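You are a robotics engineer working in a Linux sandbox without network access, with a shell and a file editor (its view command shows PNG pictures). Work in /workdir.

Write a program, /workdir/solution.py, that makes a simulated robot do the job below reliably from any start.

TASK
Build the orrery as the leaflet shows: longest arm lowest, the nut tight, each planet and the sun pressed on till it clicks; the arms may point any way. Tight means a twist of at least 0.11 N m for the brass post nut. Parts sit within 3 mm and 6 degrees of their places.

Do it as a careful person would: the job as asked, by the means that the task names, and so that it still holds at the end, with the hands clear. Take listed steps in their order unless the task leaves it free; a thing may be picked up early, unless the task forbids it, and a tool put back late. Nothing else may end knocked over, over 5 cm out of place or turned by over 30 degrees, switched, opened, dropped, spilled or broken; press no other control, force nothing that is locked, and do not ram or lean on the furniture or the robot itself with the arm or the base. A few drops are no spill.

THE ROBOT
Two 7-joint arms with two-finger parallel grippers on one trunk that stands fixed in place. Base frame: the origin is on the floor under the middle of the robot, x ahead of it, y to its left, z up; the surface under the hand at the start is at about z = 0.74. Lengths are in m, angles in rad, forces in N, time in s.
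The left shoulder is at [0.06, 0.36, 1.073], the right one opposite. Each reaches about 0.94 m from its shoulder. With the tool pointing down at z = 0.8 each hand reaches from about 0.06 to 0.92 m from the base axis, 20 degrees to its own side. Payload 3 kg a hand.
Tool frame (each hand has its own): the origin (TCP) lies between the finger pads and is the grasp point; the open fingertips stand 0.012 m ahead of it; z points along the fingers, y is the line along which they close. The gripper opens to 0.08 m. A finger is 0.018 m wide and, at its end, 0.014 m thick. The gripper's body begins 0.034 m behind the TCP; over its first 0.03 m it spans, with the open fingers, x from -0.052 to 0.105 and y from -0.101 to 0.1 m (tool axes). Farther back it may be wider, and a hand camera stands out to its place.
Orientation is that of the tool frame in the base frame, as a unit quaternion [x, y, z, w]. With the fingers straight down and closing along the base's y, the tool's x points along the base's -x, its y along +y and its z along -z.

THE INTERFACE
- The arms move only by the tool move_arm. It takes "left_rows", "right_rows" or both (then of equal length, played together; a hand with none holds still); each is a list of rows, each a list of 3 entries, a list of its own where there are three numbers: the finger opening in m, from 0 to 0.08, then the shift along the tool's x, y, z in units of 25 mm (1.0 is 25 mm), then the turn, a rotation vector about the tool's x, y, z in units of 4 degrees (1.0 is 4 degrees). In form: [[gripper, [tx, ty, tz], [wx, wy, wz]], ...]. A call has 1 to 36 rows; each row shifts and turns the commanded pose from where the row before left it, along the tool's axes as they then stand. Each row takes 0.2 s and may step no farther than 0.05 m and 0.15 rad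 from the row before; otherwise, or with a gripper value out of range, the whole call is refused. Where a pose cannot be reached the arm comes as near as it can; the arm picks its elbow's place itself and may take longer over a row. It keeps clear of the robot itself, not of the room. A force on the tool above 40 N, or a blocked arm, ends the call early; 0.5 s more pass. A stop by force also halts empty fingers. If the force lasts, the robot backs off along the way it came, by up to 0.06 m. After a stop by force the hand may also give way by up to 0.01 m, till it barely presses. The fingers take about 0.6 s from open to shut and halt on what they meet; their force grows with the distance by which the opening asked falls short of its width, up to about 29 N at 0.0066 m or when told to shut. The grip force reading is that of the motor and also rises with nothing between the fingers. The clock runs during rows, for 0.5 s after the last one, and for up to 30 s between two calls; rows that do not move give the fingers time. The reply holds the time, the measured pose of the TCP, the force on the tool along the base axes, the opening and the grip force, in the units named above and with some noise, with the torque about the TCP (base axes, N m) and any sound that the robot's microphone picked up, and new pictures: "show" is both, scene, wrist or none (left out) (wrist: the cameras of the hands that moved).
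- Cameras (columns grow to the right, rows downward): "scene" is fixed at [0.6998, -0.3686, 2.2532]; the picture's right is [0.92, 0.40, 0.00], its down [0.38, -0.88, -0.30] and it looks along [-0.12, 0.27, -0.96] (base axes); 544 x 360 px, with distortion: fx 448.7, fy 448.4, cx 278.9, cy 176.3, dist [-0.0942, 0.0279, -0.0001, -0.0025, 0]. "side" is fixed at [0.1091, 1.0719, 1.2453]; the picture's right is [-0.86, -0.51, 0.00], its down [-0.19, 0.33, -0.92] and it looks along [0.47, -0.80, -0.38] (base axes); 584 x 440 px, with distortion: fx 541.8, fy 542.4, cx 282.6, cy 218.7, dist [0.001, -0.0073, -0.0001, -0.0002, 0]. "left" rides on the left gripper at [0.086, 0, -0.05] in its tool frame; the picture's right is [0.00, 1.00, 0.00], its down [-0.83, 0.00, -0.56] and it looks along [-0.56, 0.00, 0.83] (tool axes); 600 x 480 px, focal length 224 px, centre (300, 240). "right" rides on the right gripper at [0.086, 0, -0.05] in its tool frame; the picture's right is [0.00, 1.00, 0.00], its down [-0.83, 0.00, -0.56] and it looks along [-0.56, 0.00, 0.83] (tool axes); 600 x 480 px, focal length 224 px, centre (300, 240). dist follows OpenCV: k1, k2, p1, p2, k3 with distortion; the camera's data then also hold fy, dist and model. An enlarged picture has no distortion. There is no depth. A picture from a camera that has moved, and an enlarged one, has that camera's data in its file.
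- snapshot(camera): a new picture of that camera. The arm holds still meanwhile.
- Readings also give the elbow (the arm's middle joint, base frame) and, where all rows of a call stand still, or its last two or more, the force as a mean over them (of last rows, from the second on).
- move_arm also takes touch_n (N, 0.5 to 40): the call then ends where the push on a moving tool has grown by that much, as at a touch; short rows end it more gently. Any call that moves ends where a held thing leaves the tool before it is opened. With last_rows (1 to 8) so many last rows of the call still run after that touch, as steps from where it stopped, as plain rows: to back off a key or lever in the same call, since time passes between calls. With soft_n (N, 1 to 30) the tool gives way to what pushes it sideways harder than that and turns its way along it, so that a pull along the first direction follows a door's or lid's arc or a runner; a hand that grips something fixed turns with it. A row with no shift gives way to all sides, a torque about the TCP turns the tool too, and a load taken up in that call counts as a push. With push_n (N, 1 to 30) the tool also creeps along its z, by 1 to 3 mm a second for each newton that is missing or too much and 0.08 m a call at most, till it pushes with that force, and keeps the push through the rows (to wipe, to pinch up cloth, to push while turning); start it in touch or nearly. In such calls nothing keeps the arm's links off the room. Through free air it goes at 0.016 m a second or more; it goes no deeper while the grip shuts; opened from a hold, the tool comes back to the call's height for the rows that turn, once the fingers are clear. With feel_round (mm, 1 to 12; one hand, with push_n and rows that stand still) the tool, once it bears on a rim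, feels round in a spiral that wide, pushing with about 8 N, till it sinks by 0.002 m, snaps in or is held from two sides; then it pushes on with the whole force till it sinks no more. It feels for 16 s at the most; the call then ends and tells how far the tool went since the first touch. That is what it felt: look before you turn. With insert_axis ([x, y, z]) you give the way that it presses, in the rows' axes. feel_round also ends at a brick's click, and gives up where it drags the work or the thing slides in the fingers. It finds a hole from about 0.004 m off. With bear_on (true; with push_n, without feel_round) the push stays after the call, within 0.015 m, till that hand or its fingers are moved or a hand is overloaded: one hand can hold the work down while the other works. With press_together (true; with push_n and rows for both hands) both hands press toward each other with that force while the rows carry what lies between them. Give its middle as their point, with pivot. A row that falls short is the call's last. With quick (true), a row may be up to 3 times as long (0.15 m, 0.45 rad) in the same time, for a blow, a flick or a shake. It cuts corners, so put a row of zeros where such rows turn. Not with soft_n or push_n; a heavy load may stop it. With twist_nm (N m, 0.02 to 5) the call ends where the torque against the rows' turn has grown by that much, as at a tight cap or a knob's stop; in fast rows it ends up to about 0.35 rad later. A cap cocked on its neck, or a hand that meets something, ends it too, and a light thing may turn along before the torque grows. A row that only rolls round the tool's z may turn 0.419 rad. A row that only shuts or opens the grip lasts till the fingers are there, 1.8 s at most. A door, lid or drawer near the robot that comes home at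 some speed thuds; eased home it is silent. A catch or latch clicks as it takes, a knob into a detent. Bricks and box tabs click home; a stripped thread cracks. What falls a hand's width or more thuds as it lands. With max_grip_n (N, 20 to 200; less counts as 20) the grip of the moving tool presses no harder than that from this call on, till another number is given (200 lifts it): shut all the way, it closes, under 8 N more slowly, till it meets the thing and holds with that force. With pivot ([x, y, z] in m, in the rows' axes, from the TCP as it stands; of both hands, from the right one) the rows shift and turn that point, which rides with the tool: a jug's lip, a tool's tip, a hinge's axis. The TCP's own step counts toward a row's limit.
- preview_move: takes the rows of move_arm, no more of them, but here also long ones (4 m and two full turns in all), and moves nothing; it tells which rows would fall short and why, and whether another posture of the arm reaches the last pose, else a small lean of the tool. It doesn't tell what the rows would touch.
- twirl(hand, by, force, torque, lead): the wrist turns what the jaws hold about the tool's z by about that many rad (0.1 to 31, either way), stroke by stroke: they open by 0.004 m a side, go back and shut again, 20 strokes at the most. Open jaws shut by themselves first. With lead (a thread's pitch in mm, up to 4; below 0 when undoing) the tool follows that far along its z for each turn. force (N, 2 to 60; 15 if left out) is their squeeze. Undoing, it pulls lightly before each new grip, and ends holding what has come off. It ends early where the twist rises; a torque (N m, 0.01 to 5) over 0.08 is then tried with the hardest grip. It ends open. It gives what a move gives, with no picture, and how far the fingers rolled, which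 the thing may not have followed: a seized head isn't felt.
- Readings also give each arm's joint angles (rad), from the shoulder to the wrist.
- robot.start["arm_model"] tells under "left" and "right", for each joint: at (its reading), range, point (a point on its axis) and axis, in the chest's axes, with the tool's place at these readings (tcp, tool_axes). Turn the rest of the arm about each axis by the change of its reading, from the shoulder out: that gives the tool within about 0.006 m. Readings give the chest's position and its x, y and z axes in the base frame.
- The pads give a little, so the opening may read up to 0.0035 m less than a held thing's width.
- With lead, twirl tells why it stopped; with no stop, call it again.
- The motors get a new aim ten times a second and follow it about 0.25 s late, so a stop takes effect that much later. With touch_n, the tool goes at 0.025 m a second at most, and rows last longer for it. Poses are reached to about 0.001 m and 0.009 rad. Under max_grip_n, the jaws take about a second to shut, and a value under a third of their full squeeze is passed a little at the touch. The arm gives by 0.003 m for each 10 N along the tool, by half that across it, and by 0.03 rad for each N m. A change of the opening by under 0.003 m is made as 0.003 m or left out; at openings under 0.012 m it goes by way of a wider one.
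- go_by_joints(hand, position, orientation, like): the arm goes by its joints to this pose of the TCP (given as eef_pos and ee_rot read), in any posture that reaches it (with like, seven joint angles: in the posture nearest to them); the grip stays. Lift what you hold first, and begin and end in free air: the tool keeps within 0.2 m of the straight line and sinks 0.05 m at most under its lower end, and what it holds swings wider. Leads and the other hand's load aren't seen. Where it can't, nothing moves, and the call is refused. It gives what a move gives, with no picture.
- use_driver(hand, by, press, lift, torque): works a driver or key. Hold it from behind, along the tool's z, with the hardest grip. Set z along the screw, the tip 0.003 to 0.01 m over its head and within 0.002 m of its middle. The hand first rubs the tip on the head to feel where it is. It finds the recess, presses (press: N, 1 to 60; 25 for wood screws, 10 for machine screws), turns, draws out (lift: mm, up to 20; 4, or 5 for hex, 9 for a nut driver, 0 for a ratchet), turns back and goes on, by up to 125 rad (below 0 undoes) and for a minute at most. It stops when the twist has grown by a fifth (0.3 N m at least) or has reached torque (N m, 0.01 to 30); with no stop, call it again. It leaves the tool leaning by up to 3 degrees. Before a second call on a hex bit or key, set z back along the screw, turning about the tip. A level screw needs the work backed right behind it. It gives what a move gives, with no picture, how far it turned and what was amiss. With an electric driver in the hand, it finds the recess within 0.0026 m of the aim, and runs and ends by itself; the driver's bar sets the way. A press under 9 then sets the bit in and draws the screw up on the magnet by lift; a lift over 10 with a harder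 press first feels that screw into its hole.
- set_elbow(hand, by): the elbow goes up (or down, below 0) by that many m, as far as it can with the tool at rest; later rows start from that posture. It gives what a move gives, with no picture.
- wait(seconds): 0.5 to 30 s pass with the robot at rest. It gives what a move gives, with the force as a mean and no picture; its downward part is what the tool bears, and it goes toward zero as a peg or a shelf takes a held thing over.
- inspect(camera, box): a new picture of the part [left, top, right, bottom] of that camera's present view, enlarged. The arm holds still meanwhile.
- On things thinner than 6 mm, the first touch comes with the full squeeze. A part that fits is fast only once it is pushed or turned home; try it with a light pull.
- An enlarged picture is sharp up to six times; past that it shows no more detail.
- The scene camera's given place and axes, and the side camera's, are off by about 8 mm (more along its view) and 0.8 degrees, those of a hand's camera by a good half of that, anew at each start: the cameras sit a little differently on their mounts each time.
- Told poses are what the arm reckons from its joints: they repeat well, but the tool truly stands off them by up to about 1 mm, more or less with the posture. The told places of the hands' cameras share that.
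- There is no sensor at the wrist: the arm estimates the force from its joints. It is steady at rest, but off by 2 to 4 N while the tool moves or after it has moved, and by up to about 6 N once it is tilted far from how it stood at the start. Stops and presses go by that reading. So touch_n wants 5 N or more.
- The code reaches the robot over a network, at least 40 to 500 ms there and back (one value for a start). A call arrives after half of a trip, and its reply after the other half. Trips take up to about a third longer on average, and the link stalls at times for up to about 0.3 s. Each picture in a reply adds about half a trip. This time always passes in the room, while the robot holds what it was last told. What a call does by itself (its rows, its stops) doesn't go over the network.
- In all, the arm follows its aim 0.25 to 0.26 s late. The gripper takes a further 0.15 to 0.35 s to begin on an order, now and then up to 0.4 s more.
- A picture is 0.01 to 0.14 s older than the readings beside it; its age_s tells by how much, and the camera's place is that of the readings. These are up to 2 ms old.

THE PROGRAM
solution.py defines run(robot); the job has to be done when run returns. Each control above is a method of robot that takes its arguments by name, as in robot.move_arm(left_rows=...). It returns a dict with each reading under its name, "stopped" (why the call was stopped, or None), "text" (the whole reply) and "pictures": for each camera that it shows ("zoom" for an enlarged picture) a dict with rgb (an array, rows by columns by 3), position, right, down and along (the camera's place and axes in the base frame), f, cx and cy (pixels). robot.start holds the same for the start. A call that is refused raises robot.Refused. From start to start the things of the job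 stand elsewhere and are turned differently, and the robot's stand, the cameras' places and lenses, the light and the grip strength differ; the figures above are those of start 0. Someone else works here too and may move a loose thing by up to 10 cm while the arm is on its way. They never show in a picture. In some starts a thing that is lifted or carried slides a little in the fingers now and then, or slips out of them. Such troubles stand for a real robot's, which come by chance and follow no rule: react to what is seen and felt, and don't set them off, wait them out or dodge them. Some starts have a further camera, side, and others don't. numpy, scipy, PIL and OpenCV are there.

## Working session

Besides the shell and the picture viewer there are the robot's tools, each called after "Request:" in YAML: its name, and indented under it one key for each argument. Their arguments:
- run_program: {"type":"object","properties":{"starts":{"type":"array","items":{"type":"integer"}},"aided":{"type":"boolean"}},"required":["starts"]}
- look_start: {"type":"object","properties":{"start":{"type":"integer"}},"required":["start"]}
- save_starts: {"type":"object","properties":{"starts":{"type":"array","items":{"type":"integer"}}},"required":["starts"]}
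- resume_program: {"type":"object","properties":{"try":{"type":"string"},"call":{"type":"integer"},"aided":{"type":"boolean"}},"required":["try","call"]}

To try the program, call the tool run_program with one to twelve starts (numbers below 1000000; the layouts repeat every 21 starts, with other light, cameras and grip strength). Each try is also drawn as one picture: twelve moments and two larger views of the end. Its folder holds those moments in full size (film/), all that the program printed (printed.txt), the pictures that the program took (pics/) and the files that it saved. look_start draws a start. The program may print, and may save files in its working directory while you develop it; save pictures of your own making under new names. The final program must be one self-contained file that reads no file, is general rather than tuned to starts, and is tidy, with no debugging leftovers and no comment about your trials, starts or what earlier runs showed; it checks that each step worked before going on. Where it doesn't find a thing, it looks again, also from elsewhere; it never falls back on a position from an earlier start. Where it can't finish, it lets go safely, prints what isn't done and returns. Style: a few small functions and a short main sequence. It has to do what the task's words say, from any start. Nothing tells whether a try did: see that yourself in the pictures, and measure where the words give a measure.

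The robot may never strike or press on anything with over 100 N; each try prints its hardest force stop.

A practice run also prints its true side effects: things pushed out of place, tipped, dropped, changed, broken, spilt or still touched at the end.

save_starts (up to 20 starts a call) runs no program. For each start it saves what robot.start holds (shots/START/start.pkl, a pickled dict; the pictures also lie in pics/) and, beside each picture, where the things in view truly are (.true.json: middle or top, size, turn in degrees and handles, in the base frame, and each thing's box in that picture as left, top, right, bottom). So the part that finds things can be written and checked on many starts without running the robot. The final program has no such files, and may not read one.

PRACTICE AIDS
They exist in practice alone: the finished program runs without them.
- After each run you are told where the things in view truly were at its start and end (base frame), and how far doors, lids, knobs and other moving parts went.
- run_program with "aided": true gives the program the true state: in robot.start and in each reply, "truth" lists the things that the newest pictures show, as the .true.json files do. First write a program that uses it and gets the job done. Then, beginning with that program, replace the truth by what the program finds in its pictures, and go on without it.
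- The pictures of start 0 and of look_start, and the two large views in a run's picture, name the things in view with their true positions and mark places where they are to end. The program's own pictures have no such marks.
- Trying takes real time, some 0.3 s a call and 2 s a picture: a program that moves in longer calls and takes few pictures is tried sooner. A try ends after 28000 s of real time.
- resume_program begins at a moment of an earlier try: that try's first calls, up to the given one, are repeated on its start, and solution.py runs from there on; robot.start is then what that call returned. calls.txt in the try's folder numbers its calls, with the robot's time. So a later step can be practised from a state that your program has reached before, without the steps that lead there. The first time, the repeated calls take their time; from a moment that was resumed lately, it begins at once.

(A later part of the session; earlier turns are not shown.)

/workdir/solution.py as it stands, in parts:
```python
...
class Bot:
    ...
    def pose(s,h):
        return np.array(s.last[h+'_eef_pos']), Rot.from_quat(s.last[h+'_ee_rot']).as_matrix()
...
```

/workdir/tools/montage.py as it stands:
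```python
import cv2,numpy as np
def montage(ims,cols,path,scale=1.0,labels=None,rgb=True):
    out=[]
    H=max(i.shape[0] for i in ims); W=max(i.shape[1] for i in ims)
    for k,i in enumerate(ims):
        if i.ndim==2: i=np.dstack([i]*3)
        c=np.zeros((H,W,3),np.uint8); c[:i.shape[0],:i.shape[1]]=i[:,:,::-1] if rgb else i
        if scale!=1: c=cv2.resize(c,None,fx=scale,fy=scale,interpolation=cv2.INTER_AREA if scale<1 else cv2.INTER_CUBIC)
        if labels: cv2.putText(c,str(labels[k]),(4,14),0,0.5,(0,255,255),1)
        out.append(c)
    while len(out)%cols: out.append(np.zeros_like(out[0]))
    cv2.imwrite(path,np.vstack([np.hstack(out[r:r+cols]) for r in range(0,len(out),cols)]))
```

View /workdir/view/a.png

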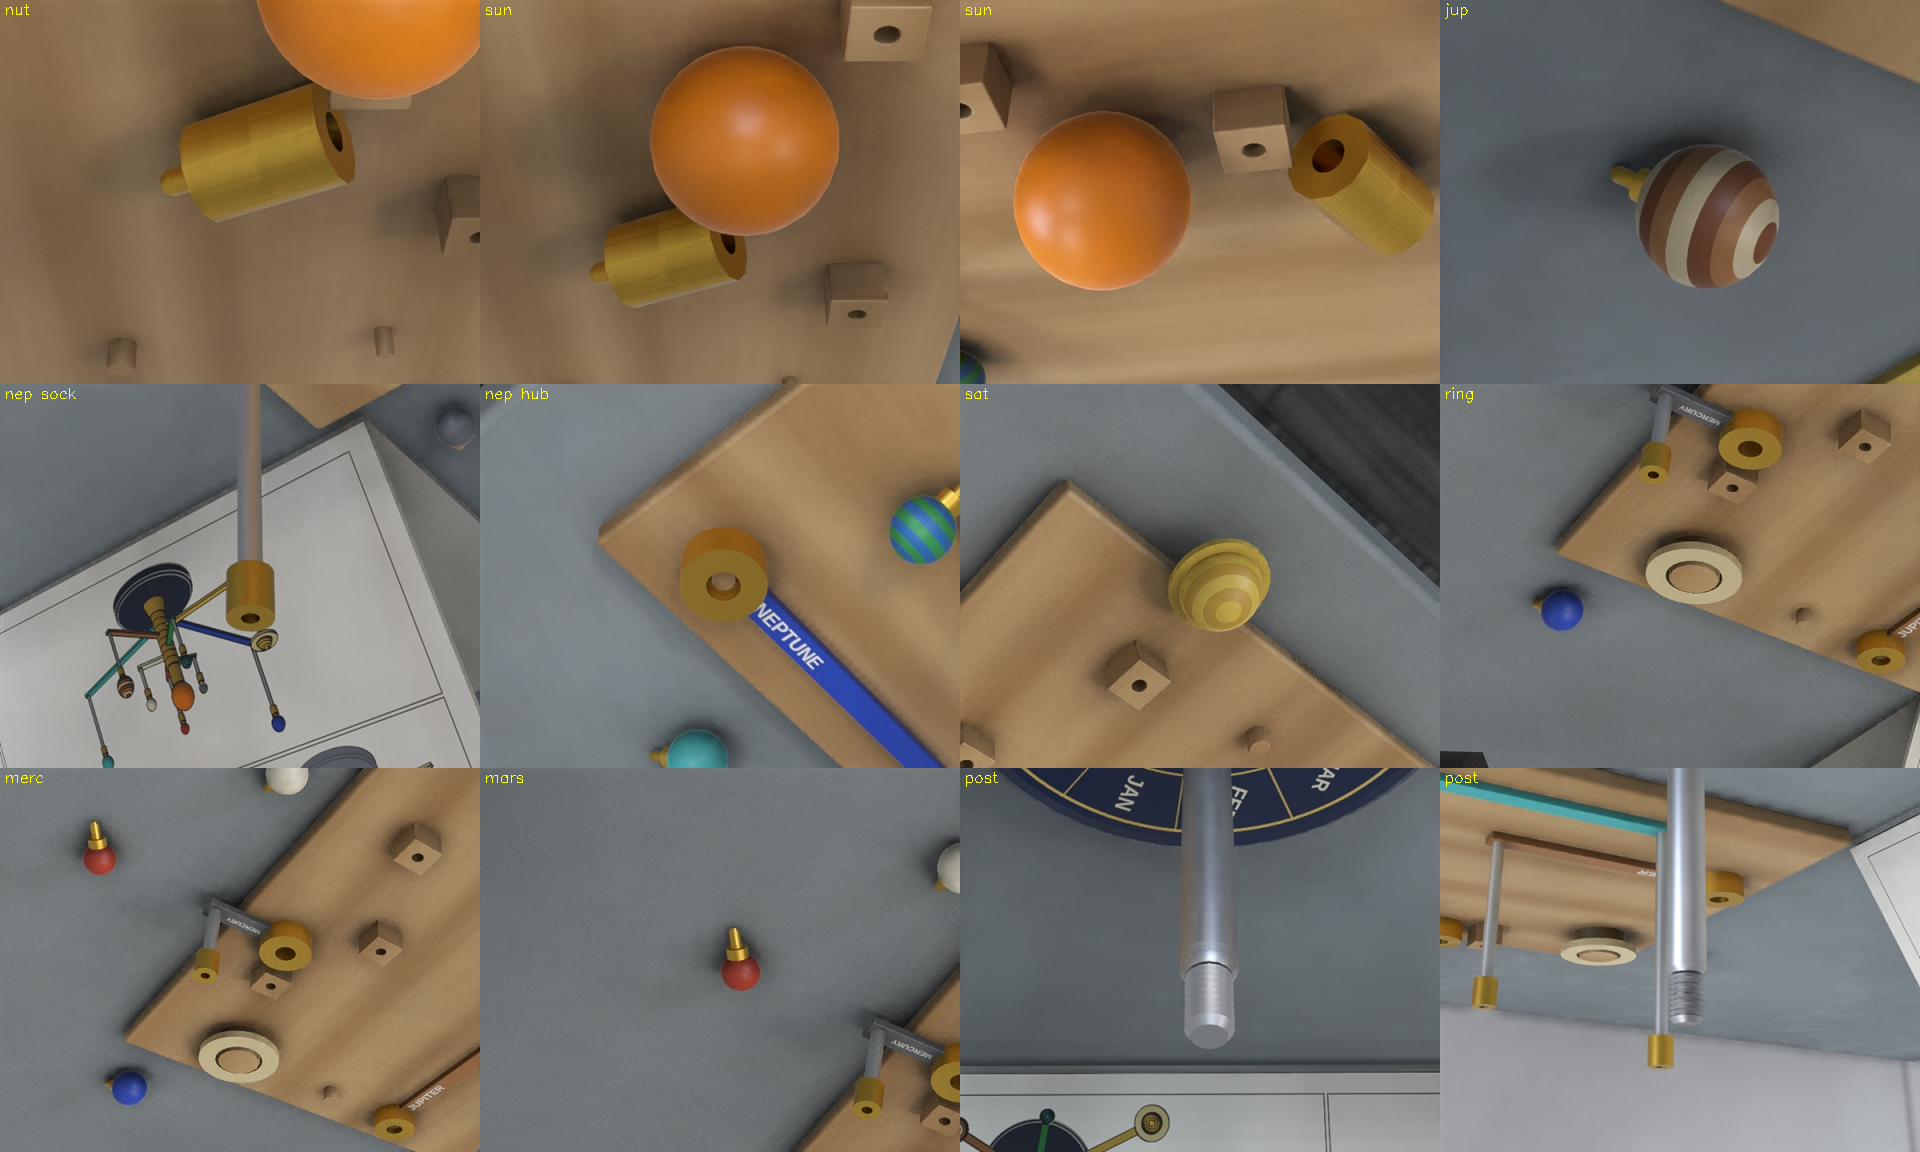

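View /workdir/view/b.png

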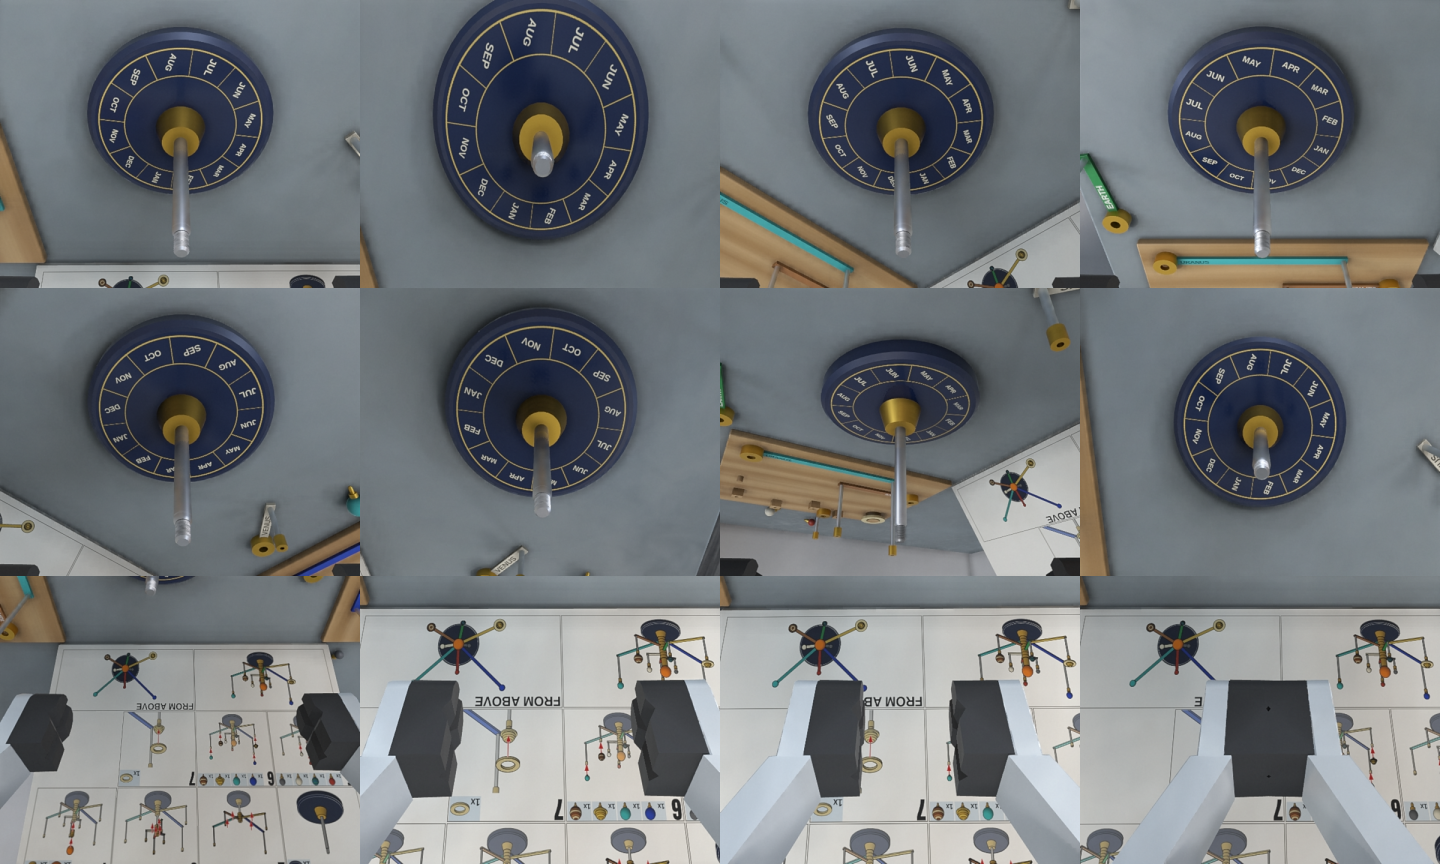

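```bash
cd /workdir
python3 - <<'EOF'
import pickle,numpy as np
from scipy.spatial.transform import Rotation as Rot
np.set_printoptions(precision=4,suppress=True,linewidth=150)
L=pickle.load(open('runs/004_start0/log.pkl','rb'))
for p in L[:6]+L[11:15]+L[21:]:
    R=Rot.from_quat(p['quat']).as_matrix()
    print(p['hand'],p['tag'],R.T@(p['position']-p['tcp']),R.T@p['along'],R.T@p['right'],p['f'],p['cx'],p['cy'])
for s in range(8):
    st=pickle.load(open(f'shots/{s}/start.pkl','rb'))
    for h in('left','right'):
        p=st['pictures'][h]; R=Rot.from_quat(st[h+'_ee_rot']).as_matrix()
        print(s,h,R.T@(p['position']-st[h+'_eef_pos']),R.T@p['along'],R.T@p['right'],p['f'],p['cx'],p['cy'],p['rgb'].shape,list(p.keys())[8:])
EOF
```

```text
left stand [ 0.0864  0.0007 -0.0513] [-0.5621 -0.0006  0.8271] [0.0001 1.     0.0009] 558.8 300.0 247.5
left posttop [ 0.0863  0.0007 -0.0513] [-0.5619 -0.0004  0.8272] [0.0002 1.     0.0006] 1341.1 306.0 -84.0
left stand [ 0.087   0.0009 -0.0512] [-0.5635 -0.0007  0.8261] [-0.0002  1.      0.0007] 558.8 300.0 545.0
left stand [ 0.0865  0.0008 -0.0509] [-0.5627  0.0007  0.8267] [-0.0001  1.     -0.0009] 558.8 300.0 250.0
left stand [ 0.0864  0.0008 -0.0509] [-0.5635  0.0005  0.8262] [ 0.0002  1.     -0.0003] 558.8 300.0 245.0
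left posttop [ 0.0864  0.0007 -0.0509] [-0.5635  0.0008  0.8262] [ 0.0005  1.     -0.0004] 1341.1 300.0 -90.0
left fingers [ 0.0866  0.0009 -0.051 ] [-0.5627 -0.0017  0.8266] [-0.001   1.      0.0014] 447.0 300.0 26.0
left fingers [ 0.0866  0.0009 -0.051 ] [-0.5628 -0.0021  0.8266] [-0.0012  1.      0.0018] 670.6 300.0 -81.0
left fingers [ 0.0864  0.001  -0.051 ] [-0.5624 -0.0008  0.8269] [-0.0019  1.     -0.0004] 670.6 300.0 -81.0
left fingers [ 0.0866  0.0011 -0.0509] [-0.5621 -0.0004  0.8271] [-0.0013  1.     -0.0004] 670.6 300.0 -81.0
right sat [ 0.0859 -0.0006 -0.0513] [-0.5614 -0.0006  0.8275] [0.0006 1.     0.0012] 1341.1 -18.0 588.0
right ring [ 0.086  -0.0007 -0.051 ] [-0.5621 -0.0017  0.8271] [-0.0015  1.      0.0011] 1341.1 546.0 36.0
right merc [ 0.086  -0.0006 -0.0514] [-0.5616 -0.0029  0.8273] [-0.0017  0.9999  0.0024] 1117.6 475.0 185.0
right mars [ 0.086  -0.0009 -0.0511] [-0.5618 -0.0006  0.8273] [0.0003 1.     0.0009] 1341.1 720.0 312.0
0 left [ 0.0868  0.0005 -0.051 ] [-0.5623 -0.0003  0.8269] [-0.0001  1.      0.0003] 223.5 300.0 240.0 (480, 600, 3) ['rgb']
0 right [ 0.0861 -0.0009 -0.0514] [-0.5624 -0.0007  0.8269] [-0.0005  1.      0.0005] 223.5 300.0 240.0 (480, 600, 3) ['rgb']
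1 left [ 0.0865  0.0007 -0.0507] [-0.5623  0.0001  0.8269] [-0.0006  1.     -0.0006] 223.5 300.0 240.0 (480, 600, 3) ['rgb']
1 right [ 0.0857 -0.0005 -0.0512] [-0.562  -0.0006  0.8272] [-0.0015  1.     -0.0003] 223.5 300.0 240.0 (480, 600, 3) ['rgb']
2 left [ 0.0865  0.0007 -0.0509] [-0.5622  0.001   0.827 ] [ 0.0006  1.     -0.0008] 223.5 300.0 240.0 (480, 600, 3) ['rgb']
2 right [ 0.0859 -0.0009 -0.0512] [-0.562   0.0015  0.8272] [ 0.0021  1.     -0.0003] 223.5 300.0 240.0 (480, 600, 3) ['rgb']
3 left [ 0.0865  0.0007 -0.0509] [-0.5617  0.0006  0.8273] [ 0.0004  1.     -0.0004] 223.5 300.0 240.0 (480, 600, 3) ['rgb']
3 right [ 0.0858 -0.0007 -0.0513] [-0.5615  0.0006  0.8275] [ 0.0003  1.     -0.0006] 223.5 300.0 240.0 (480, 600, 3) ['rgb']
4 left [ 0.0868  0.0008 -0.051 ] [-0.5625 -0.0001  0.8268] [0.0003 1.     0.0004] 223.5 300.0 240.0 (480, 600, 3) ['rgb']
4 right [ 0.0858 -0.0007 -0.0514] [-0.5623 -0.0007  0.8269] [0.0003 1.     0.001 ] 223.5 300.0 240.0 (480, 600, 3) ['rgb']
5 left [ 0.0867  0.0006 -0.0511] [-0.5625  0.0006  0.8269] [-0.0001  1.     -0.0008] 223.5 300.0 240.0 (480, 600, 3) ['rgb']
5 right [ 0.086  -0.001  -0.0512] [-0.5622  0.001   0.827 ] [ 0.0001  1.     -0.0013] 223.5 300.0 240.0 (480, 600, 3) ['rgb']
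6 left [ 0.0848  0.0007 -0.0488] [-0.562   0.001   0.8271] [ 0.0007  1.     -0.0008] 223.5 300.0 240.0 (480, 600, 3) ['rgb']
6 right [ 0.086  -0.0008 -0.0511] [-0.5617  0.0016  0.8273] [ 0.0003  1.     -0.0018] 223.5 300.0 240.0 (480, 600, 3) ['rgb']
7 left [ 0.0865  0.0008 -0.051 ] [-0.5626 -0.0003  0.8267] [-0.0014  1.     -0.0005] 223.5 300.0 240.0 (480, 600, 3) ['rgb']
7 right [ 0.0857 -0.0008 -0.0513] [-0.5616  0.0001  0.8273] [-0.0006  1.     -0.0006] 223.5 300.0 240.0 (480, 600, 3) ['rgb']
```

```bash
cd /workdir; cat > tools/vis0.py <<'EOF'
import numpy as np, cv2
from scipy.spatial.transform import Rotation as Rot
np.set_printoptions(precision=4,suppress=True,linewidth=170)
UP=np.array([0,0,1.])
def rot(w): return cv2.Rodrigues(np.array(w,float))[0]
def unit(v): return v/np.linalg.norm(v,axis=-1,keepdims=True)
CAM_R=np.array([[0,-0.8269,-0.5623],[1,0,0],[0,-0.5623,0.8269]]); CAM_P=np.array([0.086,0,-0.05])
class View:
    def __init__(s,p,fix=np.zeros(7)):
        s.p=p; s.rgb=p['rgb']; s.img=np.sqrt(cv2.GaussianBlur(p['rgb'].astype(np.float32),(0,0),0.7)+4)
        U,_,Vt=np.linalg.svd(np.column_stack([p['right'],p['down'],p['along']])); s.R0=U@Vt; s.p0=np.array(p['position'])
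        s.set(fix)
    def set(s,fix):
        s.eye=s.p0+s.R0@fix[:3]; s.R=s.R0@rot(fix[3:6]); s.f=s.p['f']*(1+fix[6]); s.c=np.array([s.p['cx'],s.p['cy']])-0.5
        return s
    def px(s,P):
        v=(np.asarray(P)-s.eye)@s.R
        return s.c+s.f*v[...,:2]/v[...,2:]
    def ray(s,uv):
        uv=np.asarray(uv,float); d=(uv-s.c)/s.f
        return unit(np.concatenate([d,np.ones(d.shape[:-1]+(1,))],-1)@s.R.T)
    def on_level(s,uv,z):
        d=s.ray(uv); return s.eye+d*((z-s.eye[2])/d[...,2:])
    def sample(s,uv,img=None):
        uv=uv.astype(np.float32)
        return cv2.remap(s.img if img is None else img,uv[...,0],uv[...,1],cv2.INTER_LINEAR,borderMode=cv2.BORDER_REPLICATE)
def arc(c,ax,r,eye,a0=-180,a1=180,n=40):
    d=eye-c; u=unit(d-ax*(d@ax)); v=np.cross(ax,u); a=np.radians(np.linspace(a0,a1,n))[:,None]
    return c+r*(np.cos(a)*u+np.sin(a)*v)
def seg(a,b,n=12): return np.linspace(a,b,n)
def sides(a,b,r,eye,n=12):
    ax=unit(b-a); d=eye-a; d=d-ax*(d@ax); L=np.linalg.norm(d); u=d/L; v=np.cross(ax,u); c=r/L; sn=np.sqrt(1-c*c)
    return [seg(a,b,n)+r*(c*u+sn*v),seg(b,a,n)+r*(c*u-sn*v)]
def outline(c,r,eye,n=48):
    d=eye-c; L=np.linalg.norm(d); ax=d/L
    return arc(c+ax*r*r/L,ax,r*np.sqrt(1-r*r/L/L),c+UP*1+np.array([0.01,0.3,0]),n=n)
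def measure(view,curve,win,ridge=False):
    uv=view.px(curve); t=unit(np.gradient(uv,axis=0)); nrm=t[:,::-1]*[1,-1]
    off=np.arange(-win-2,win+2.1,0.5)
    prof=sum(view.sample(uv[:,None]+off[None,:,None]*nrm[:,None]+k*t[:,None]) for k in(-1.5,0,1.5))/3
    if ridge: g=(prof[:,4:-4]*2-prof[:,:-8]-prof[:,8:])[...,:2].sum(-1); off=off[4:-4]
    else: g=np.linalg.norm(prof[:,4:]-prof[:,:-4],axis=-1); off=off[2:-2]
    k=np.clip(np.argmax(g*np.exp(-0.5*(off/win)**2),1),1,len(off)-2); i=np.arange(len(k))
    for _ in range(2): k=np.clip(k+(g[i,k+1]>g[i,k])-(g[i,k-1]>g[i,k]).astype(int),1,len(off)-2)
    a,b,c=g[i,k-1],g[i,k],g[i,k+1]
    d=off[k]+0.25*np.clip((a-c)/np.minimum(a-2*b+c,-1e-6),-1,1)
    ok=(uv[:,0]>3)&(uv[:,0]<view.rgb.shape[1]-4)&(uv[:,1]>3)&(uv[:,1]<view.rgb.shape[0]-4)
    return uv+d[:,None]*nrm,nrm,np.clip(b/1.0,0,1)*ok
def fit(model,x0,sig,wins=(8,4,2),ridge=False):
    """model(x)->list of (view,curve[,ridge])"""
    x0=np.array(x0,float); sig=np.array(sig,float)*np.ones(len(x0)); z=np.zeros(len(x0))
    def pts(z): return np.concatenate([m[0].px(m[1]) for m in model(x0+z*sig)])
    for win in wins:
        M=[measure(m[0],m[1],win,len(m)>2 and m[2]) for m in model(x0+z*sig)]
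        T,N,W=[np.concatenate(a) for a in zip(*M)]
        res=lambda z:((pts(z)-T)*N).sum(1)
        r=res(z); J=np.column_stack([(res(z+e*1e-3)-r)/1e-3 for e in np.eye(len(z))]); dz=np.zeros(len(z))
        for it in range(8):
            rr=r+J@dz; w=W/(1+(rr/max(0.4,win*0.7**it*0.5))**2)
            H=J.T@(J*w[:,None])+np.eye(len(z))
            dz-=np.linalg.solve(H,J.T@(w*rr)+z+dz)
        z+=dz
    r=res(z)
    return x0+z*sig,dict(r=r,W=W,inl=np.sum(W*(abs(r)<1))/len(W),med=np.median(abs(r[W>0.5])),sd=np.sqrt(np.diag(np.linalg.inv(H)))*sig)
def draw(view,curves,scale=1):
    im=cv2.resize(view.rgb,None,fx=scale,fy=scale,interpolation=cv2.INTER_CUBIC).copy()
    for c in curves:
        for u in view.px(c): cv2.circle(im,tuple(np.round(((u+0.5)*scale-0.5)*16).astype(int)),16,(255,0,255),-1,cv2.LINE_AA,4)
    return im
EOF
cat > tools/cal1.py <<'EOF'
import pickle,sys; sys.path.insert(0,'tools')
from vis0 import *; from montage import montage
L=pickle.load(open('runs/004_start0/log.pkl','rb'))
V=[View(p) for p in L if p['tag']=='stand']
# per-view centre at fixed z
cs=[]
for v in V:
    m=lambda x:[(v,arc(np.array([x[0],x[1],0.754]),UP,r*x[2],v.eye,n=90),True) for r in(0.0655,0.042)]
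    x,i=fit(m,[0.478,0.077,1],[0.01,0.01,0.05],(20,12,8,4)); print(x,i['inl'],i['med']); cs.append(x)
def model(x):
    out=[]
    for v in V:
        v.set(x[:7]); out+=[(v,arc(x[7:10],UP,r,v.eye,n=90),True) for r in x[10:12]]
    return out
x,i=fit(model,[0]*7+[0.478,0.077,0.754,0.0655,0.042],[0.005]*3+[0.01]*3+[1e-6]+[0.005]*3+[0.003]*2,(20,15,10,6,4,2))
print(x,i['inl'],i['med']); print(i['sd'])
x2,i=fit(model,x,[0.005]*3+[0.01]*3+[1e-2]+[0.005]*3+[0.003]*2,(4,2,2))
print(x2,i['inl'],i['med']); print(i['sd'])
np.save('tools/cal_left0.npy',x)
for v in V:
    v.set(x[:7])
    m=lambda y:[(v,arc(y,UP,r,v.eye,n=90),True) for r in x[10:12]]
    y,i=fit(m,x[7:10],0.003,(3,2)); print((y-x[7:10])*1000,i['inl'],i['med'])
montage([draw(v,[m[1] for m in model(x) if m[0] is v]) for v in V[:4:2]+V[6:7]],3,'view/a.png')
EOF
python3 tools/cal1.py
```

```text
[0.4831 0.0783 1.0441] 0.4966263 0.1924724230719959
[0.4763 0.0782 1.039 ] 0.52690727 0.0415646918359668
[0.4828 0.0743 1.044 ] 0.49376866 0.14875920651043184
[0.48   0.0715 1.0444] 0.49471456 0.11935479947863745
[0.4804 0.0811 1.0437] 0.49566242 0.17845702898320726
[0.4767 0.0788 1.0413] 0.50368196 0.11232245208390243
[0.4853 0.068  1.0511] 0.4831782 0.340368417439926
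[0.4808 0.0783 1.037 ] 0.52130675 0.04255091010380391
[-0.0018 -0.0024  0.0083 -0.0014  0.0005  0.0014 -0.      0.4782  0.0766  0.7594  0.0647  0.0446] 0.9649331 0.16975828692416534
[0.0003 0.0002 0.0002 0.0007 0.0011 0.0005 0.     0.     0.     0.0001 0.     0.    ]
[-0.0019 -0.0022  0.0095 -0.0004  0.0008  0.0015 -0.0054  0.4782  0.0766  0.7594  0.0647  0.0446] 0.9649307 0.16232727015141388
[0.0003 0.0002 0.0005 0.0008 0.0011 0.0005 0.0021 0.     0.     0.0001 0.     0.    ]
[ 0.0241 -0.0147 -0.2394] 0.95768094 0.08728336730712741
[-0.0327  0.0274  0.1431] 1.0 0.043937587480712685
[-0.0705 -0.1046 -0.2304] 0.9569799 0.06980207009506813
[ 0.0835 -0.1322 -0.2073] 0.9576247 0.05541524967028633
[-0.0255 -0.0988 -0.3662] 0.9580902 0.08357507099428711
[0.0749 0.0987 0.1179] 0.9625666 0.06112905267991039
[ 0.155  -0.0418  0.1421] 0.9406303 0.09690570983789693
[0.1121 0.0448 0.0938] 0.98333335 0.028715073028199645
```

```bash
cd /workdir; cat > tools/cal2.py <<'EOF'
import pickle,sys; sys.path.insert(0,'tools')
from vis0 import *; from montage import montage
L=pickle.load(open('runs/004_start0/log.pkl','rb'))
x=np.load('tools/cal_left0.npy')
V=[View(p,x[:7]) for p in L if p['tag']=='stand']; P=[View(p,x[:7]) for p in L if p['tag']=='posttop']
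C=lambda z:np.array([x[7],x[8],z])
def circ(views,z,r,a0=-180,a1=180,wins=(10,6,3,2)):
    m=lambda y:[(v,arc(C(y[0]),UP,y[1],v.eye,a0,a1,n=40)) for v in views]
    y,i=fit(m,[z,r],0.003,wins); print('z,r',y,i['inl'],i['med'],i['sd']); return y
print('cone top'); a=circ(V,0.78,0.0125,-130,130)
print('cone foot'); b=circ(V,0.7594,0.017,-60,60)
print('rim far'); c=circ(V,0.756,0.075,110,250)
print('rim foot'); d=circ([V[i] for i in (0,2,3,4,6)],0.741,0.075,-50,50,(6,3,2))
print('tip'); e=circ(P,0.881,0.003,wins=(12,6,3,2))
m=lambda y:[(v,c) for v in P for c in sides(C(0.85)+[y[1],y[2],0],C(0.865)+[y[1],y[2],0],y[0],v.eye)]
print(fit(m,[0.0045,0,0],0.001,(10,5,2))[0])
m=lambda y:[(v,c) for v in P for c in sides(C(0.871)+[y[1],y[2],0],C(0.878)+[y[1],y[2],0],y[0],v.eye)]
print(fit(m,[0.004,0,0],0.001,(10,5,2))[0])
ims=[]
for v in [V[0],V[6]]+P:
    ims.append(draw(v,[arc(C(y[0]),UP,y[1],v.eye) for y in(a,b,c,d,e)]+[arc(C(0.869),UP,0.0045,v.eye,n=20)]))
montage(ims,3,'view/a.png')
EOF
python3 tools/cal2.py
```

```text
cone top
z,r [0.7803 0.0141] 0.99110126 0.23637145955426675 [0.0001 0.    ]
cone foot
z,r [0.7593 0.0198] 0.99375 0.2554153538189766 [0.0001 0.    ]
rim far
z,r [0.7531 0.0757] 0.7541681 0.3884583545111308 [0.0002 0.0002]
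rim foot
z,r [0.7427 0.075 ] 0.893723 0.1854187324756325 [0.0002 0.0001]
tip
z,r [0.8813 0.0029] 0.3522958 1.1942836991734416 [0. 0.]
[0.005  0.0003 0.0003]
[0.004  0.0004 0.0004]
```

View /workdir/view/a.png

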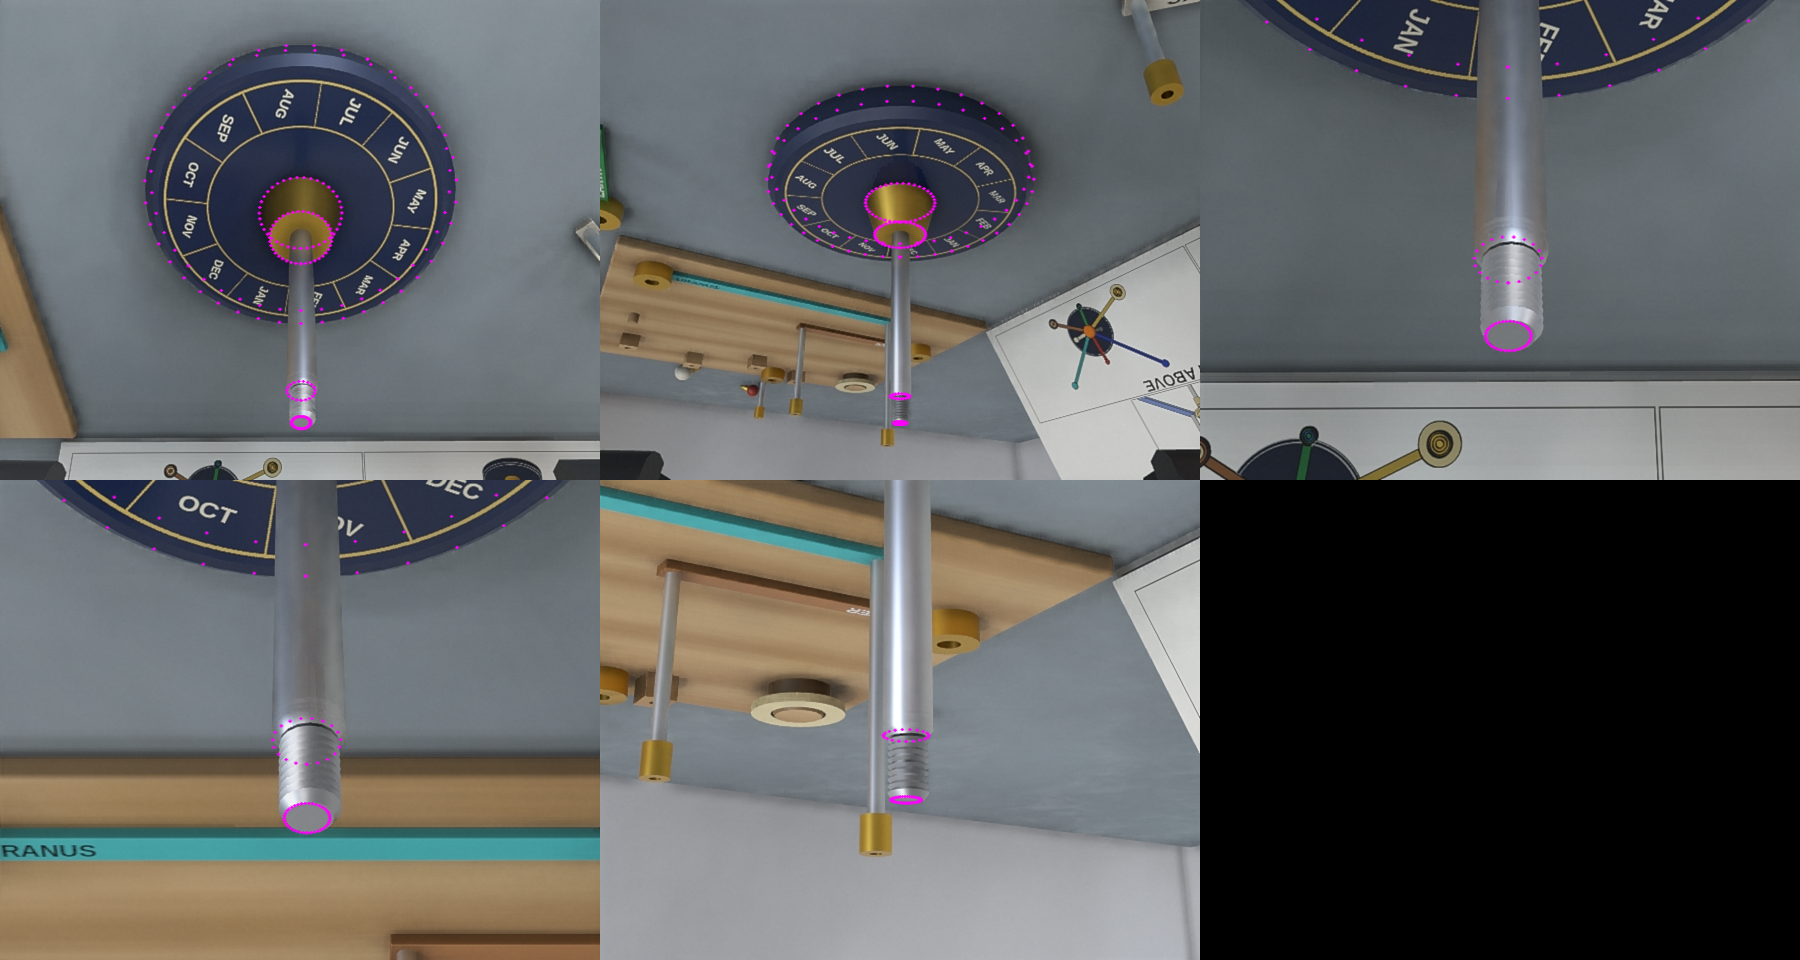

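```bash
cd /workdir
mkdir -p src exp
cat > src/10_geometry.py <<'EOF'
"""Builds the orrery: arms, nut, sun, planets and ring, in the leaflet's order."""
from dataclasses import dataclass

import cv2
import numpy as np
from numpy.linalg import norm
from scipy.spatial.transform import Rotation

UP = np.array([0.0, 0.0, 1.0])
TOOL_DOWN = np.diag([-1.0, 1.0, -1.0])
CAMERA_AT = np.array([0.086, 0.0, -0.05])
CAMERA_AXES = np.array([[0.0, -0.8269, -0.5623], [1.0, 0.0, 0.0], [0.0, -0.5623, 0.8269]])

TABLE_Z, TRAY_Z = 0.740, 0.749
DIAL_Z, DIAL_RINGS = 0.759, (0.0647, 0.0446)
COLLAR_Z, SHOULDER_Z, POST_Z = 0.780, 0.869, 0.881


class Failed(Exception):
    """A step did not work."""


# ---------------------------------------------------------------- geometry

def unit(v):
    return v / norm(v, axis=-1, keepdims=True)


def turn(rotvec):
    return cv2.Rodrigues(np.array(rotvec, float))[0]


def rotvec(R):
    return Rotation.from_matrix(R).as_rotvec()


def wrap(degrees):
    return (degrees + 180) % 360 - 180


def heading(v):
    return np.degrees(np.arctan2(v[1], v[0]))


def toward(degrees):
    a = np.radians(degrees)
    return np.stack([np.cos(a), np.sin(a), 0 * a], -1)


def at_height(p, z):
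    return np.array([p[0], p[1], z])


def swing(a, b):
    """The shortest turn, as a rotation vector, that takes direction a to b."""
    axis = np.cross(a, b)
    return axis / max(norm(axis), 1e-12) * np.arctan2(norm(axis), a @ b)


def tool(yaw, pitch=0.0):
    """Fingers down, the camera facing yaw; a pitch leans the fingertips that way too."""
    return turn(UP * np.radians(yaw)) @ turn([0, -np.radians(pitch), 0]) @ TOOL_DOWN


def yaw_and_lean(R):
    lean = swing(-UP, R[:, 2])
    return heading(-(turn(-lean) @ R)[:, 0]), lean


def line(a, b, n=12):
    return np.linspace(a, b, n)


def arc(centre, axis, radius, eye, start=-180, end=180, n=40):
    """Points of a circle; angle 0 is the side that faces the eye."""
    d = eye - centre
    u = unit(d - axis * (d @ axis) + 1e-9)
    a = np.radians(np.linspace(start, end, n))[:, None]
    return centre + radius * (np.cos(a) * u + np.sin(a) * np.cross(axis, u))


def flanks(a, b, radius, eye, n=10):
    """The two outlines of a rod from a to b."""
    left, right = (arc(a, unit(b - a), radius, eye, side, side, 1)[0] - a
                   for side in np.degrees(np.arccos(radius / norm(np.cross(eye - a, unit(b - a))))) * np.array([1, -1]))
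    return [line(a, b, n) + left, line(b, a, n) + right]


def outline(centre, radius, eye, n=48):
    """The outline of a ball."""
    d = eye - centre
    k = (radius / norm(d)) ** 2
    return arc(centre + k * d, unit(d), radius * np.sqrt(1 - k), centre + [0.3, 0.5, 0.8], n=n)


EOF
cat > src/20_view.py <<'EOF'
# ---------------------------------------------------------------- pictures

class View:
    """A picture with its camera."""

    def __init__(self, picture, mount):
        self.rgb = picture["rgb"]
        self.tone = np.sqrt(cv2.GaussianBlur(self.rgb.astype(np.float32), (0, 0), 0.7) + 4)
        u, _, vt = np.linalg.svd(np.column_stack([picture[k] for k in ("right", "down", "along")]))
        self.told = np.array(picture["position"]), u @ vt
        self.f = picture["f"]
        self.centre = np.array([picture["cx"], picture["cy"]]) - 0.5
        self.remount(mount)

    def remount(self, mount):
        """Corrects the camera's told pose by a shift and a turn in its own axes."""
        self.eye = self.told[0] + self.told[1] @ mount[:3]
        self.axes = self.told[1] @ turn(mount[3:])
        return self

    def pixel(self, points):
        v = (points - self.eye) @ self.axes
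        return self.centre + self.f * v[..., :2] / np.maximum(v[..., 2:], 1e-3)

    def ray(self, pixels):
        d = (np.asarray(pixels, float) - self.centre) / self.f
        return unit(np.concatenate([d, np.ones_like(d[..., :1])], -1) @ self.axes.T)

    def on_level(self, pixels, z):
        d = self.ray(pixels)
        return self.eye + d * (z - self.eye[2]) / d[..., 2:]

    def inside(self, pixels, margin=3):
        return ((pixels > margin) & (pixels < np.array(self.rgb.shape[1::-1]) - 1 - margin)).all(-1)


def sample(image, pixels):
    flat = pixels.reshape(-1, pixels.shape[-2], 2).astype(np.float32)
    values = cv2.remap(image, flat, None, cv2.INTER_LINEAR, borderMode=cv2.BORDER_REPLICATE)
    return values.reshape(pixels.shape[:-1] + image.shape[2:])


def nearest_edges(view, curve, reach, bright_line=False):
    """Searches across a curve for edges: their pixels, their normals and their weights."""
    pixels = view.pixel(curve)
    along = unit(np.gradient(pixels, axis=0) + 1e-9)
    across = along[:, ::-1] * [1, -1]
    steps = np.arange(-reach - 2, reach + 2.1, 0.5)
    probes = pixels[:, None] + steps[:, None] * across[:, None]
    profile = sum(sample(view.tone, probes + k * along[:, None]) for k in (-1.5, 0, 1.5)) / 3
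    if bright_line:
        strength, steps = (2 * profile[:, 4:-4] - profile[:, :-8] - profile[:, 8:])[..., :2].sum(-1), steps[4:-4]
    else:
        strength, steps = norm(profile[:, 4:] - profile[:, :-4], axis=-1), steps[2:-2]
    before, here, after = strength[:, :-2], strength[:, 1:-1], strength[:, 2:]
    peaks = here * ((here >= before) & (here > after)) * np.exp(-0.5 * (steps[1:-1] / reach) ** 2)
    best = np.arange(len(pixels)), peaks.argmax(1)
    a, b, c = before[best], here[best], after[best]
    offset = steps[1:-1][best[1]] + 0.25 * np.clip((a - c) / np.minimum(a - 2 * b + c, -1e-6), -1, 1)
    return pixels + offset[:, None] * across, across, np.clip(peaks[best] - 0.2, 0, 1) * view.inside(pixels)


def fit_edges(model, guess, spread, reaches=(10, 6, 3, 2)):
    """Fits model(x), a list of (view, curve), to the edges; gives x and the share of matched points."""
    guess, spread = np.array(guess, float), spread * np.ones(len(guess))
    z = np.zeros(len(guess))
    for reach in reaches:
        found = [nearest_edges(view, curve, reach, *kind) for view, curve, *kind in model(guess + z * spread)]
        edges, normals, weights = (np.concatenate(column) for column in zip(*found))

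        def misses(z):
            pixels = np.concatenate([view.pixel(curve) for view, curve, *_ in model(guess + z * spread)])
            return ((pixels - edges) * normals).sum(1)

        miss, step = misses(z), np.zeros(len(z))
        slope = np.column_stack([(misses(z + e * 1e-3) - miss) / 1e-3 for e in np.eye(len(z))])
        for k in range(8):
            left = miss + slope @ step
            w = weights / (1 + (left / max(0.5, 0.5 * reach * 0.7 ** k)) ** 2)
            step -= np.linalg.solve(slope.T @ (slope * w[:, None]) + np.eye(len(z)), slope.T @ (w * left) + z + step)
        z = z + step
    return guess + z * spread, float(np.mean(np.minimum(2 * weights, 1) * (abs(left) < 1.3)))


EOF
cat > src/30_hand.py <<'EOF'
# ---------------------------------------------------------------- the hands

class Hand:
    """One arm with its gripper and its camera."""

    def __init__(self, robot, side):
        self.robot, self.side = robot, side
        self.sign = 1 if side == "left" else -1
        self.shoulder = np.array([0.06, 0.36 * self.sign, 1.073])
        self.mount = np.zeros(6)
        self.opening = 0.08
        self.read(robot.start, lost=True)

    def read(self, reply, lost=False):
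        """Takes in a reply; lost says that the commanded pose is no longer known."""
        self.reply = reply
        self.at = np.array(reply[self.side + "_eef_pos"])
        self.axes = Rotation.from_quat(reply[self.side + "_ee_rot"]).as_matrix()
        self.width = reply[self.side + "_gripper_width"]
        self.force = np.array(reply[self.side + "_contact_force"])
        if lost or reply["stopped"] or norm(self.aim[0] - self.at) > 0.004:
            self.aim = self.at, self.axes
        return reply

    def wrist(self, p, yaw):
        """How far the wrist stands from the middle of its range, in degrees."""
        return wrap(yaw - heading(p - self.shoulder) + 45 * self.sign)

    def path(self, p, R, speed=0.22):
        """Poses on the straight way to (p, R); the wrist turns the way its range allows."""
        p0, R0 = self.aim
        (yaw0, lean0), (yaw1, lean1) = yaw_and_lean(R0), yaw_and_lean(R)
        spin = self.wrist(p, yaw1) - self.wrist(p0, yaw0) + wrap(heading(p - self.shoulder) - heading(p0 - self.shoulder))
        if abs(wrap(yaw1 - yaw0)) < 10:
            spin = wrap(yaw1 - yaw0)
        n = int(max(norm(p - p0) / (0.2 * speed), np.hypot(np.radians(spin), norm(lean1 - lean0)) / 0.135)) + 1
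        return [(p0 + (p - p0) * s, turn(lean0 + (lean1 - lean0) * s) @ tool(yaw0 + spin * s))
                for s in np.arange(1, n + 1) / n]

    def rows(self, poses):
        return [[self.opening, list(R0.T @ (p1 - p0) / 0.025), list(rotvec(R0.T @ R1) / np.radians(4))]
                for (p0, R0), (p1, R1) in zip([self.aim] + poses, poses)]

    def play(self, poses, **options):
        """Goes through the poses; tells why it stopped early, if it did."""
        for k in range(0, len(poses), 36):
            part = poses[k:k + 36]
            reply = self.robot.move_arm(**{self.side + "_rows": self.rows(part)}, **options)
            self.aim = part[-1]
            self.read(reply, lost="push_n" in options or "soft_n" in options)
            if reply["stopped"]:
                return reply["stopped"]
        return None

    def move(self, p, R=None, speed=0.22, **options):
        return self.play(self.path(p, self.aim[1] if R is None else R, speed), **options)

    def travel(self, p, R, level):
        """Up to the level, across, and down to the pose."""
        start = self.aim
        poses = []
        for q, Q in ((at_height(start[0], max(level, start[0][2])), start[1]), (at_height(p, max(level, p[2])), R), (p, R)):
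            if norm(q - self.aim[0]) > 1e-4 or norm(rotvec(Q.T @ self.aim[1])) > 1e-3:
                poses += self.path(q, Q)
                self.aim = q, Q
        self.aim = start
        if self.play(poses + [(p, R)]) or norm(self.at - p) > 0.006:
            raise Failed(f"the {self.side} hand did not get to {np.round(p, 3)}")

    def settle(self, p, tolerance=0.0004):
        """Nudges the aim until the tool is at p."""
        for _ in range(5):
            if norm(self.at - p) < tolerance:
                break
            self.move(self.aim[0] + 0.8 * (p - self.at))

    def grip(self, opening, **options):
        self.opening = float(np.clip(opening, 0, 0.08))
        self.play([self.aim] * 2, **options)
        return self.width

    def look(self, point=None, zoom=1.0):
        """A picture, enlarged round the point."""
        if point is None:
            return View(self.robot.snapshot(camera=self.side)["pictures"][self.side], self.mount)
        axes = self.axes @ CAMERA_AXES
        v = (point - self.at - self.axes @ CAMERA_AT - axes @ self.mount[:3]) @ axes
        half = np.array([300, 240]) / zoom
        middle = np.clip([300, 240] + 223.5 * v[:2] / v[2], half, [600, 480] - half)
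        box = [int(round(b)) for b in (*(middle - half), *(middle + half))]
        return View(self.robot.inspect(camera=self.side, box=box)["pictures"]["zoom"], self.mount)


def viewpoint(point, distance, elevation, yaw, pitch=0.0):
    """The tool's pose from which its camera looks down at the point by that elevation."""
    R = tool(yaw, pitch)
    e = np.radians(elevation)
    return point - distance * (np.cos(e) * toward(yaw) - np.sin(e) * UP) - R @ CAMERA_AT, R


def park(hand):
    hand.travel(np.array([0.30, 0.50 * hand.sign, 1.08]), tool(0), 1.05)


EOF
cat > src/40_calib.py <<'EOF'
def dial_rings(view, centre):
    return [(view, arc(centre, UP, radius, view.eye, n=80), True) for radius in DIAL_RINGS]


def find_dial(view, guess):
    """The dial's middle as one picture shows it."""
    grid = np.stack(np.meshgrid(*[np.arange(-0.02, 0.0201, 0.001)] * 2, [0.0]), -1).reshape(-1, 1, 3)
    glow = view.tone[..., :2].sum(-1)
    glow = cv2.GaussianBlur(glow, (0, 0), 2) - cv2.GaussianBlur(glow, (0, 0), 5)
    best = -np.inf, guess
    for dz in np.arange(-0.012, 0.0121, 0.003):
        rings = np.concatenate([curve for _, curve, _ in dial_rings(view, guess + dz * UP)])
        score = np.minimum(sample(glow, view.pixel(rings + grid)), 1.5).mean(1)
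        if score.max() > best[0]:
            best = score.max(), guess + dz * UP + grid[score.argmax(), 0]
    return fit_edges(lambda x: dial_rings(view, x), best[1], 0.003, (5, 3, 2))


def calibrate(hand, post):
    """Finds how the hand's camera sits on its mount, from several looks at the dial."""
    dial, views = at_height(post, DIAL_Z), []
    for yaw, pitch, elevation, distance in ((70, 0, 70, 0.29), (20, -25, 80, 0.29), (-20, 0, 62, 0.31),
                                            (-60, 25, 42, 0.38), (-110, 0, 70, 0.29)):
        hand.travel(*viewpoint(dial, distance, elevation, yaw * hand.sign, pitch), 0.98)
        views.append(hand.look(dial, 2.5))
    seen = [(view, centre) for view in views for centre, match in [find_dial(view, dial)] if match > 0.6]
    if len(seen) < 4:
        raise Failed("the stand's dial is not in view")
    equations = np.vstack([np.hstack([-view.told[1], np.eye(3)[:, :2]]) for view, _ in seen])
    x = np.linalg.lstsq(equations, np.concatenate([centre - DIAL_Z * UP for _, centre in seen]), rcond=None)[0]
    x, match = fit_edges(lambda x: [ring for view, _ in seen for ring in dial_rings(view.remount(x[:6]), x[6:])],
                         [*x[:3], 0, 0, 0, *x[3:], DIAL_Z], np.array([0.005] * 3 + [0.01] * 3 + [0.003] * 2 + [0.0001]),
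                         (6, 4, 3, 2))
    if match < 0.7:
        raise Failed(f"the {hand.side} camera could not be calibrated")
    hand.mount = x[:6]
    return at_height(x[6:], POST_Z)


EOF
cat > tools/dev.py <<'EOF'

# ================= development harness (not part of the final program)
import pickle, time as _time
np.set_printoptions(precision=4, suppress=True, linewidth=170)
class Spy:
    def __init__(s, robot):
        s._r = robot; s.n = 0; s.pic = 0; s.start = robot.start; s.Refused = robot.Refused; s.truth = robot.start.get('truth'); s.t = robot.start['t']
    def __getattr__(s, name):
        f = getattr(s._r, name)
        def call(**kw):
            r = f(**kw); s.n += 1; s.t = r.get('t', s.t)
            if r.get('truth'): s.truth = r['truth']
            extra = [l for l in r['text'].split('\n') if not l.startswith(('t:', 'left_', 'right_', 'chest', 'left joints', 'right joints', 'truth')) and 'times; it has' not in l and l.strip()]
            opts = {k: (v if not k.endswith('rows') or k == 'last_rows' else len(v)) for k, v in kw.items()}
            if name in ('inspect', 'snapshot'):
                s.pic += 1; print(f'#{s.n} pic{s.pic}', name, opts, extra or '')
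            elif 'left_eef_pos' in r:
                h = kw.get('hand') or ('left' if 'left_rows' in kw else 'right')
                print(f'#{s.n} t={s.t}', name, opts, r[h + '_eef_pos'], 'F', r[h + '_contact_force'], 'w', r[h + '_gripper_width'], r[h + '_finger_force'], extra or '')
            else: print(f'#{s.n}', name, opts, extra)
            return r
        return call
    def true(s, name):
        return next(t for t in s.truth if name in t['name'])
def quiet(): print('\n' * 2100)
EOF
cat > tools/build.sh <<'EOF'
#!/bin/bash
# build.sh [experiment]  -> solution.py
cd /workdir
if [ -z "$1" ]; then cat src/*.py > solution.py; else cat src/*.py tools/dev.py exp/$1.py > solution.py; fi
cat src/*.py > tools/core.py
python3 -m py_compile solution.py
EOF
chmod +x tools/build.sh
cat > exp/geo.py <<'EOF'
def run(robot):
    try: go(Spy(robot))
    finally: quiet()
def go(robot):
    L,Rr=Hand(robot,'left'),Hand(robot,'right')
    post=at_height(robot.true('stand')['centre'],POST_Z)
    park(Rr); print('CAL',calibrate(L,post),L.mount.tolist())
    L.grip(0); L.look(L.at,3); L.grip(0.08); park(L)
    print('CAL',calibrate(Rr,post),Rr.mount.tolist())
    Rr.grip(0); Rr.look(Rr.at,3); Rr.grip(0.08); park(Rr)
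    def views(h,tag,T,specs,zoom=6):
        for yaw,el,d in specs:
            h.travel(*viewpoint(np.array(T),d,el,yaw,max(0,45-el)),0.97); h.look(np.array(T),zoom); print('TAG',robot.pic,tag)
    views(L,'nut',[0.548,0.478,0.758],[(10,35,0.2),(-70,60,0.2)])
    views(L,'earth',[0.395,0.402,0.756],[(20,70,0.2),(10,30,0.22)])
    views(L,'venus arm',[0.522,0.252,0.767],[(-45,45,0.25),(30,70,0.22)],5)
    park(L)
    views(Rr,'saturn',[0.334,-0.271,0.758],[(100,12,0.3),(0,70,0.18)])
    views(Rr,'mars',[0.536,-0.401,0.746],[(-50,70,0.16),(-50,25,0.2)])
    views(Rr,'venus',[0.455,-0.355,0.748],[(90,70,0.18),(90,30,0.2)])
    Rr.travel(np.array([0.45,-0.2,1.05]),tool(0),1.05); 
    for yaw,p in ((-90,[0.42,0.08,1.06]),(-140,[0.6,0.05,1.06])):
        L.travel(np.array(p),tool(yaw,40),1.06); L.look(); print('TAG',robot.pic,'hand')
EOF
tools/build.sh geo
```

```text
(no output)
```

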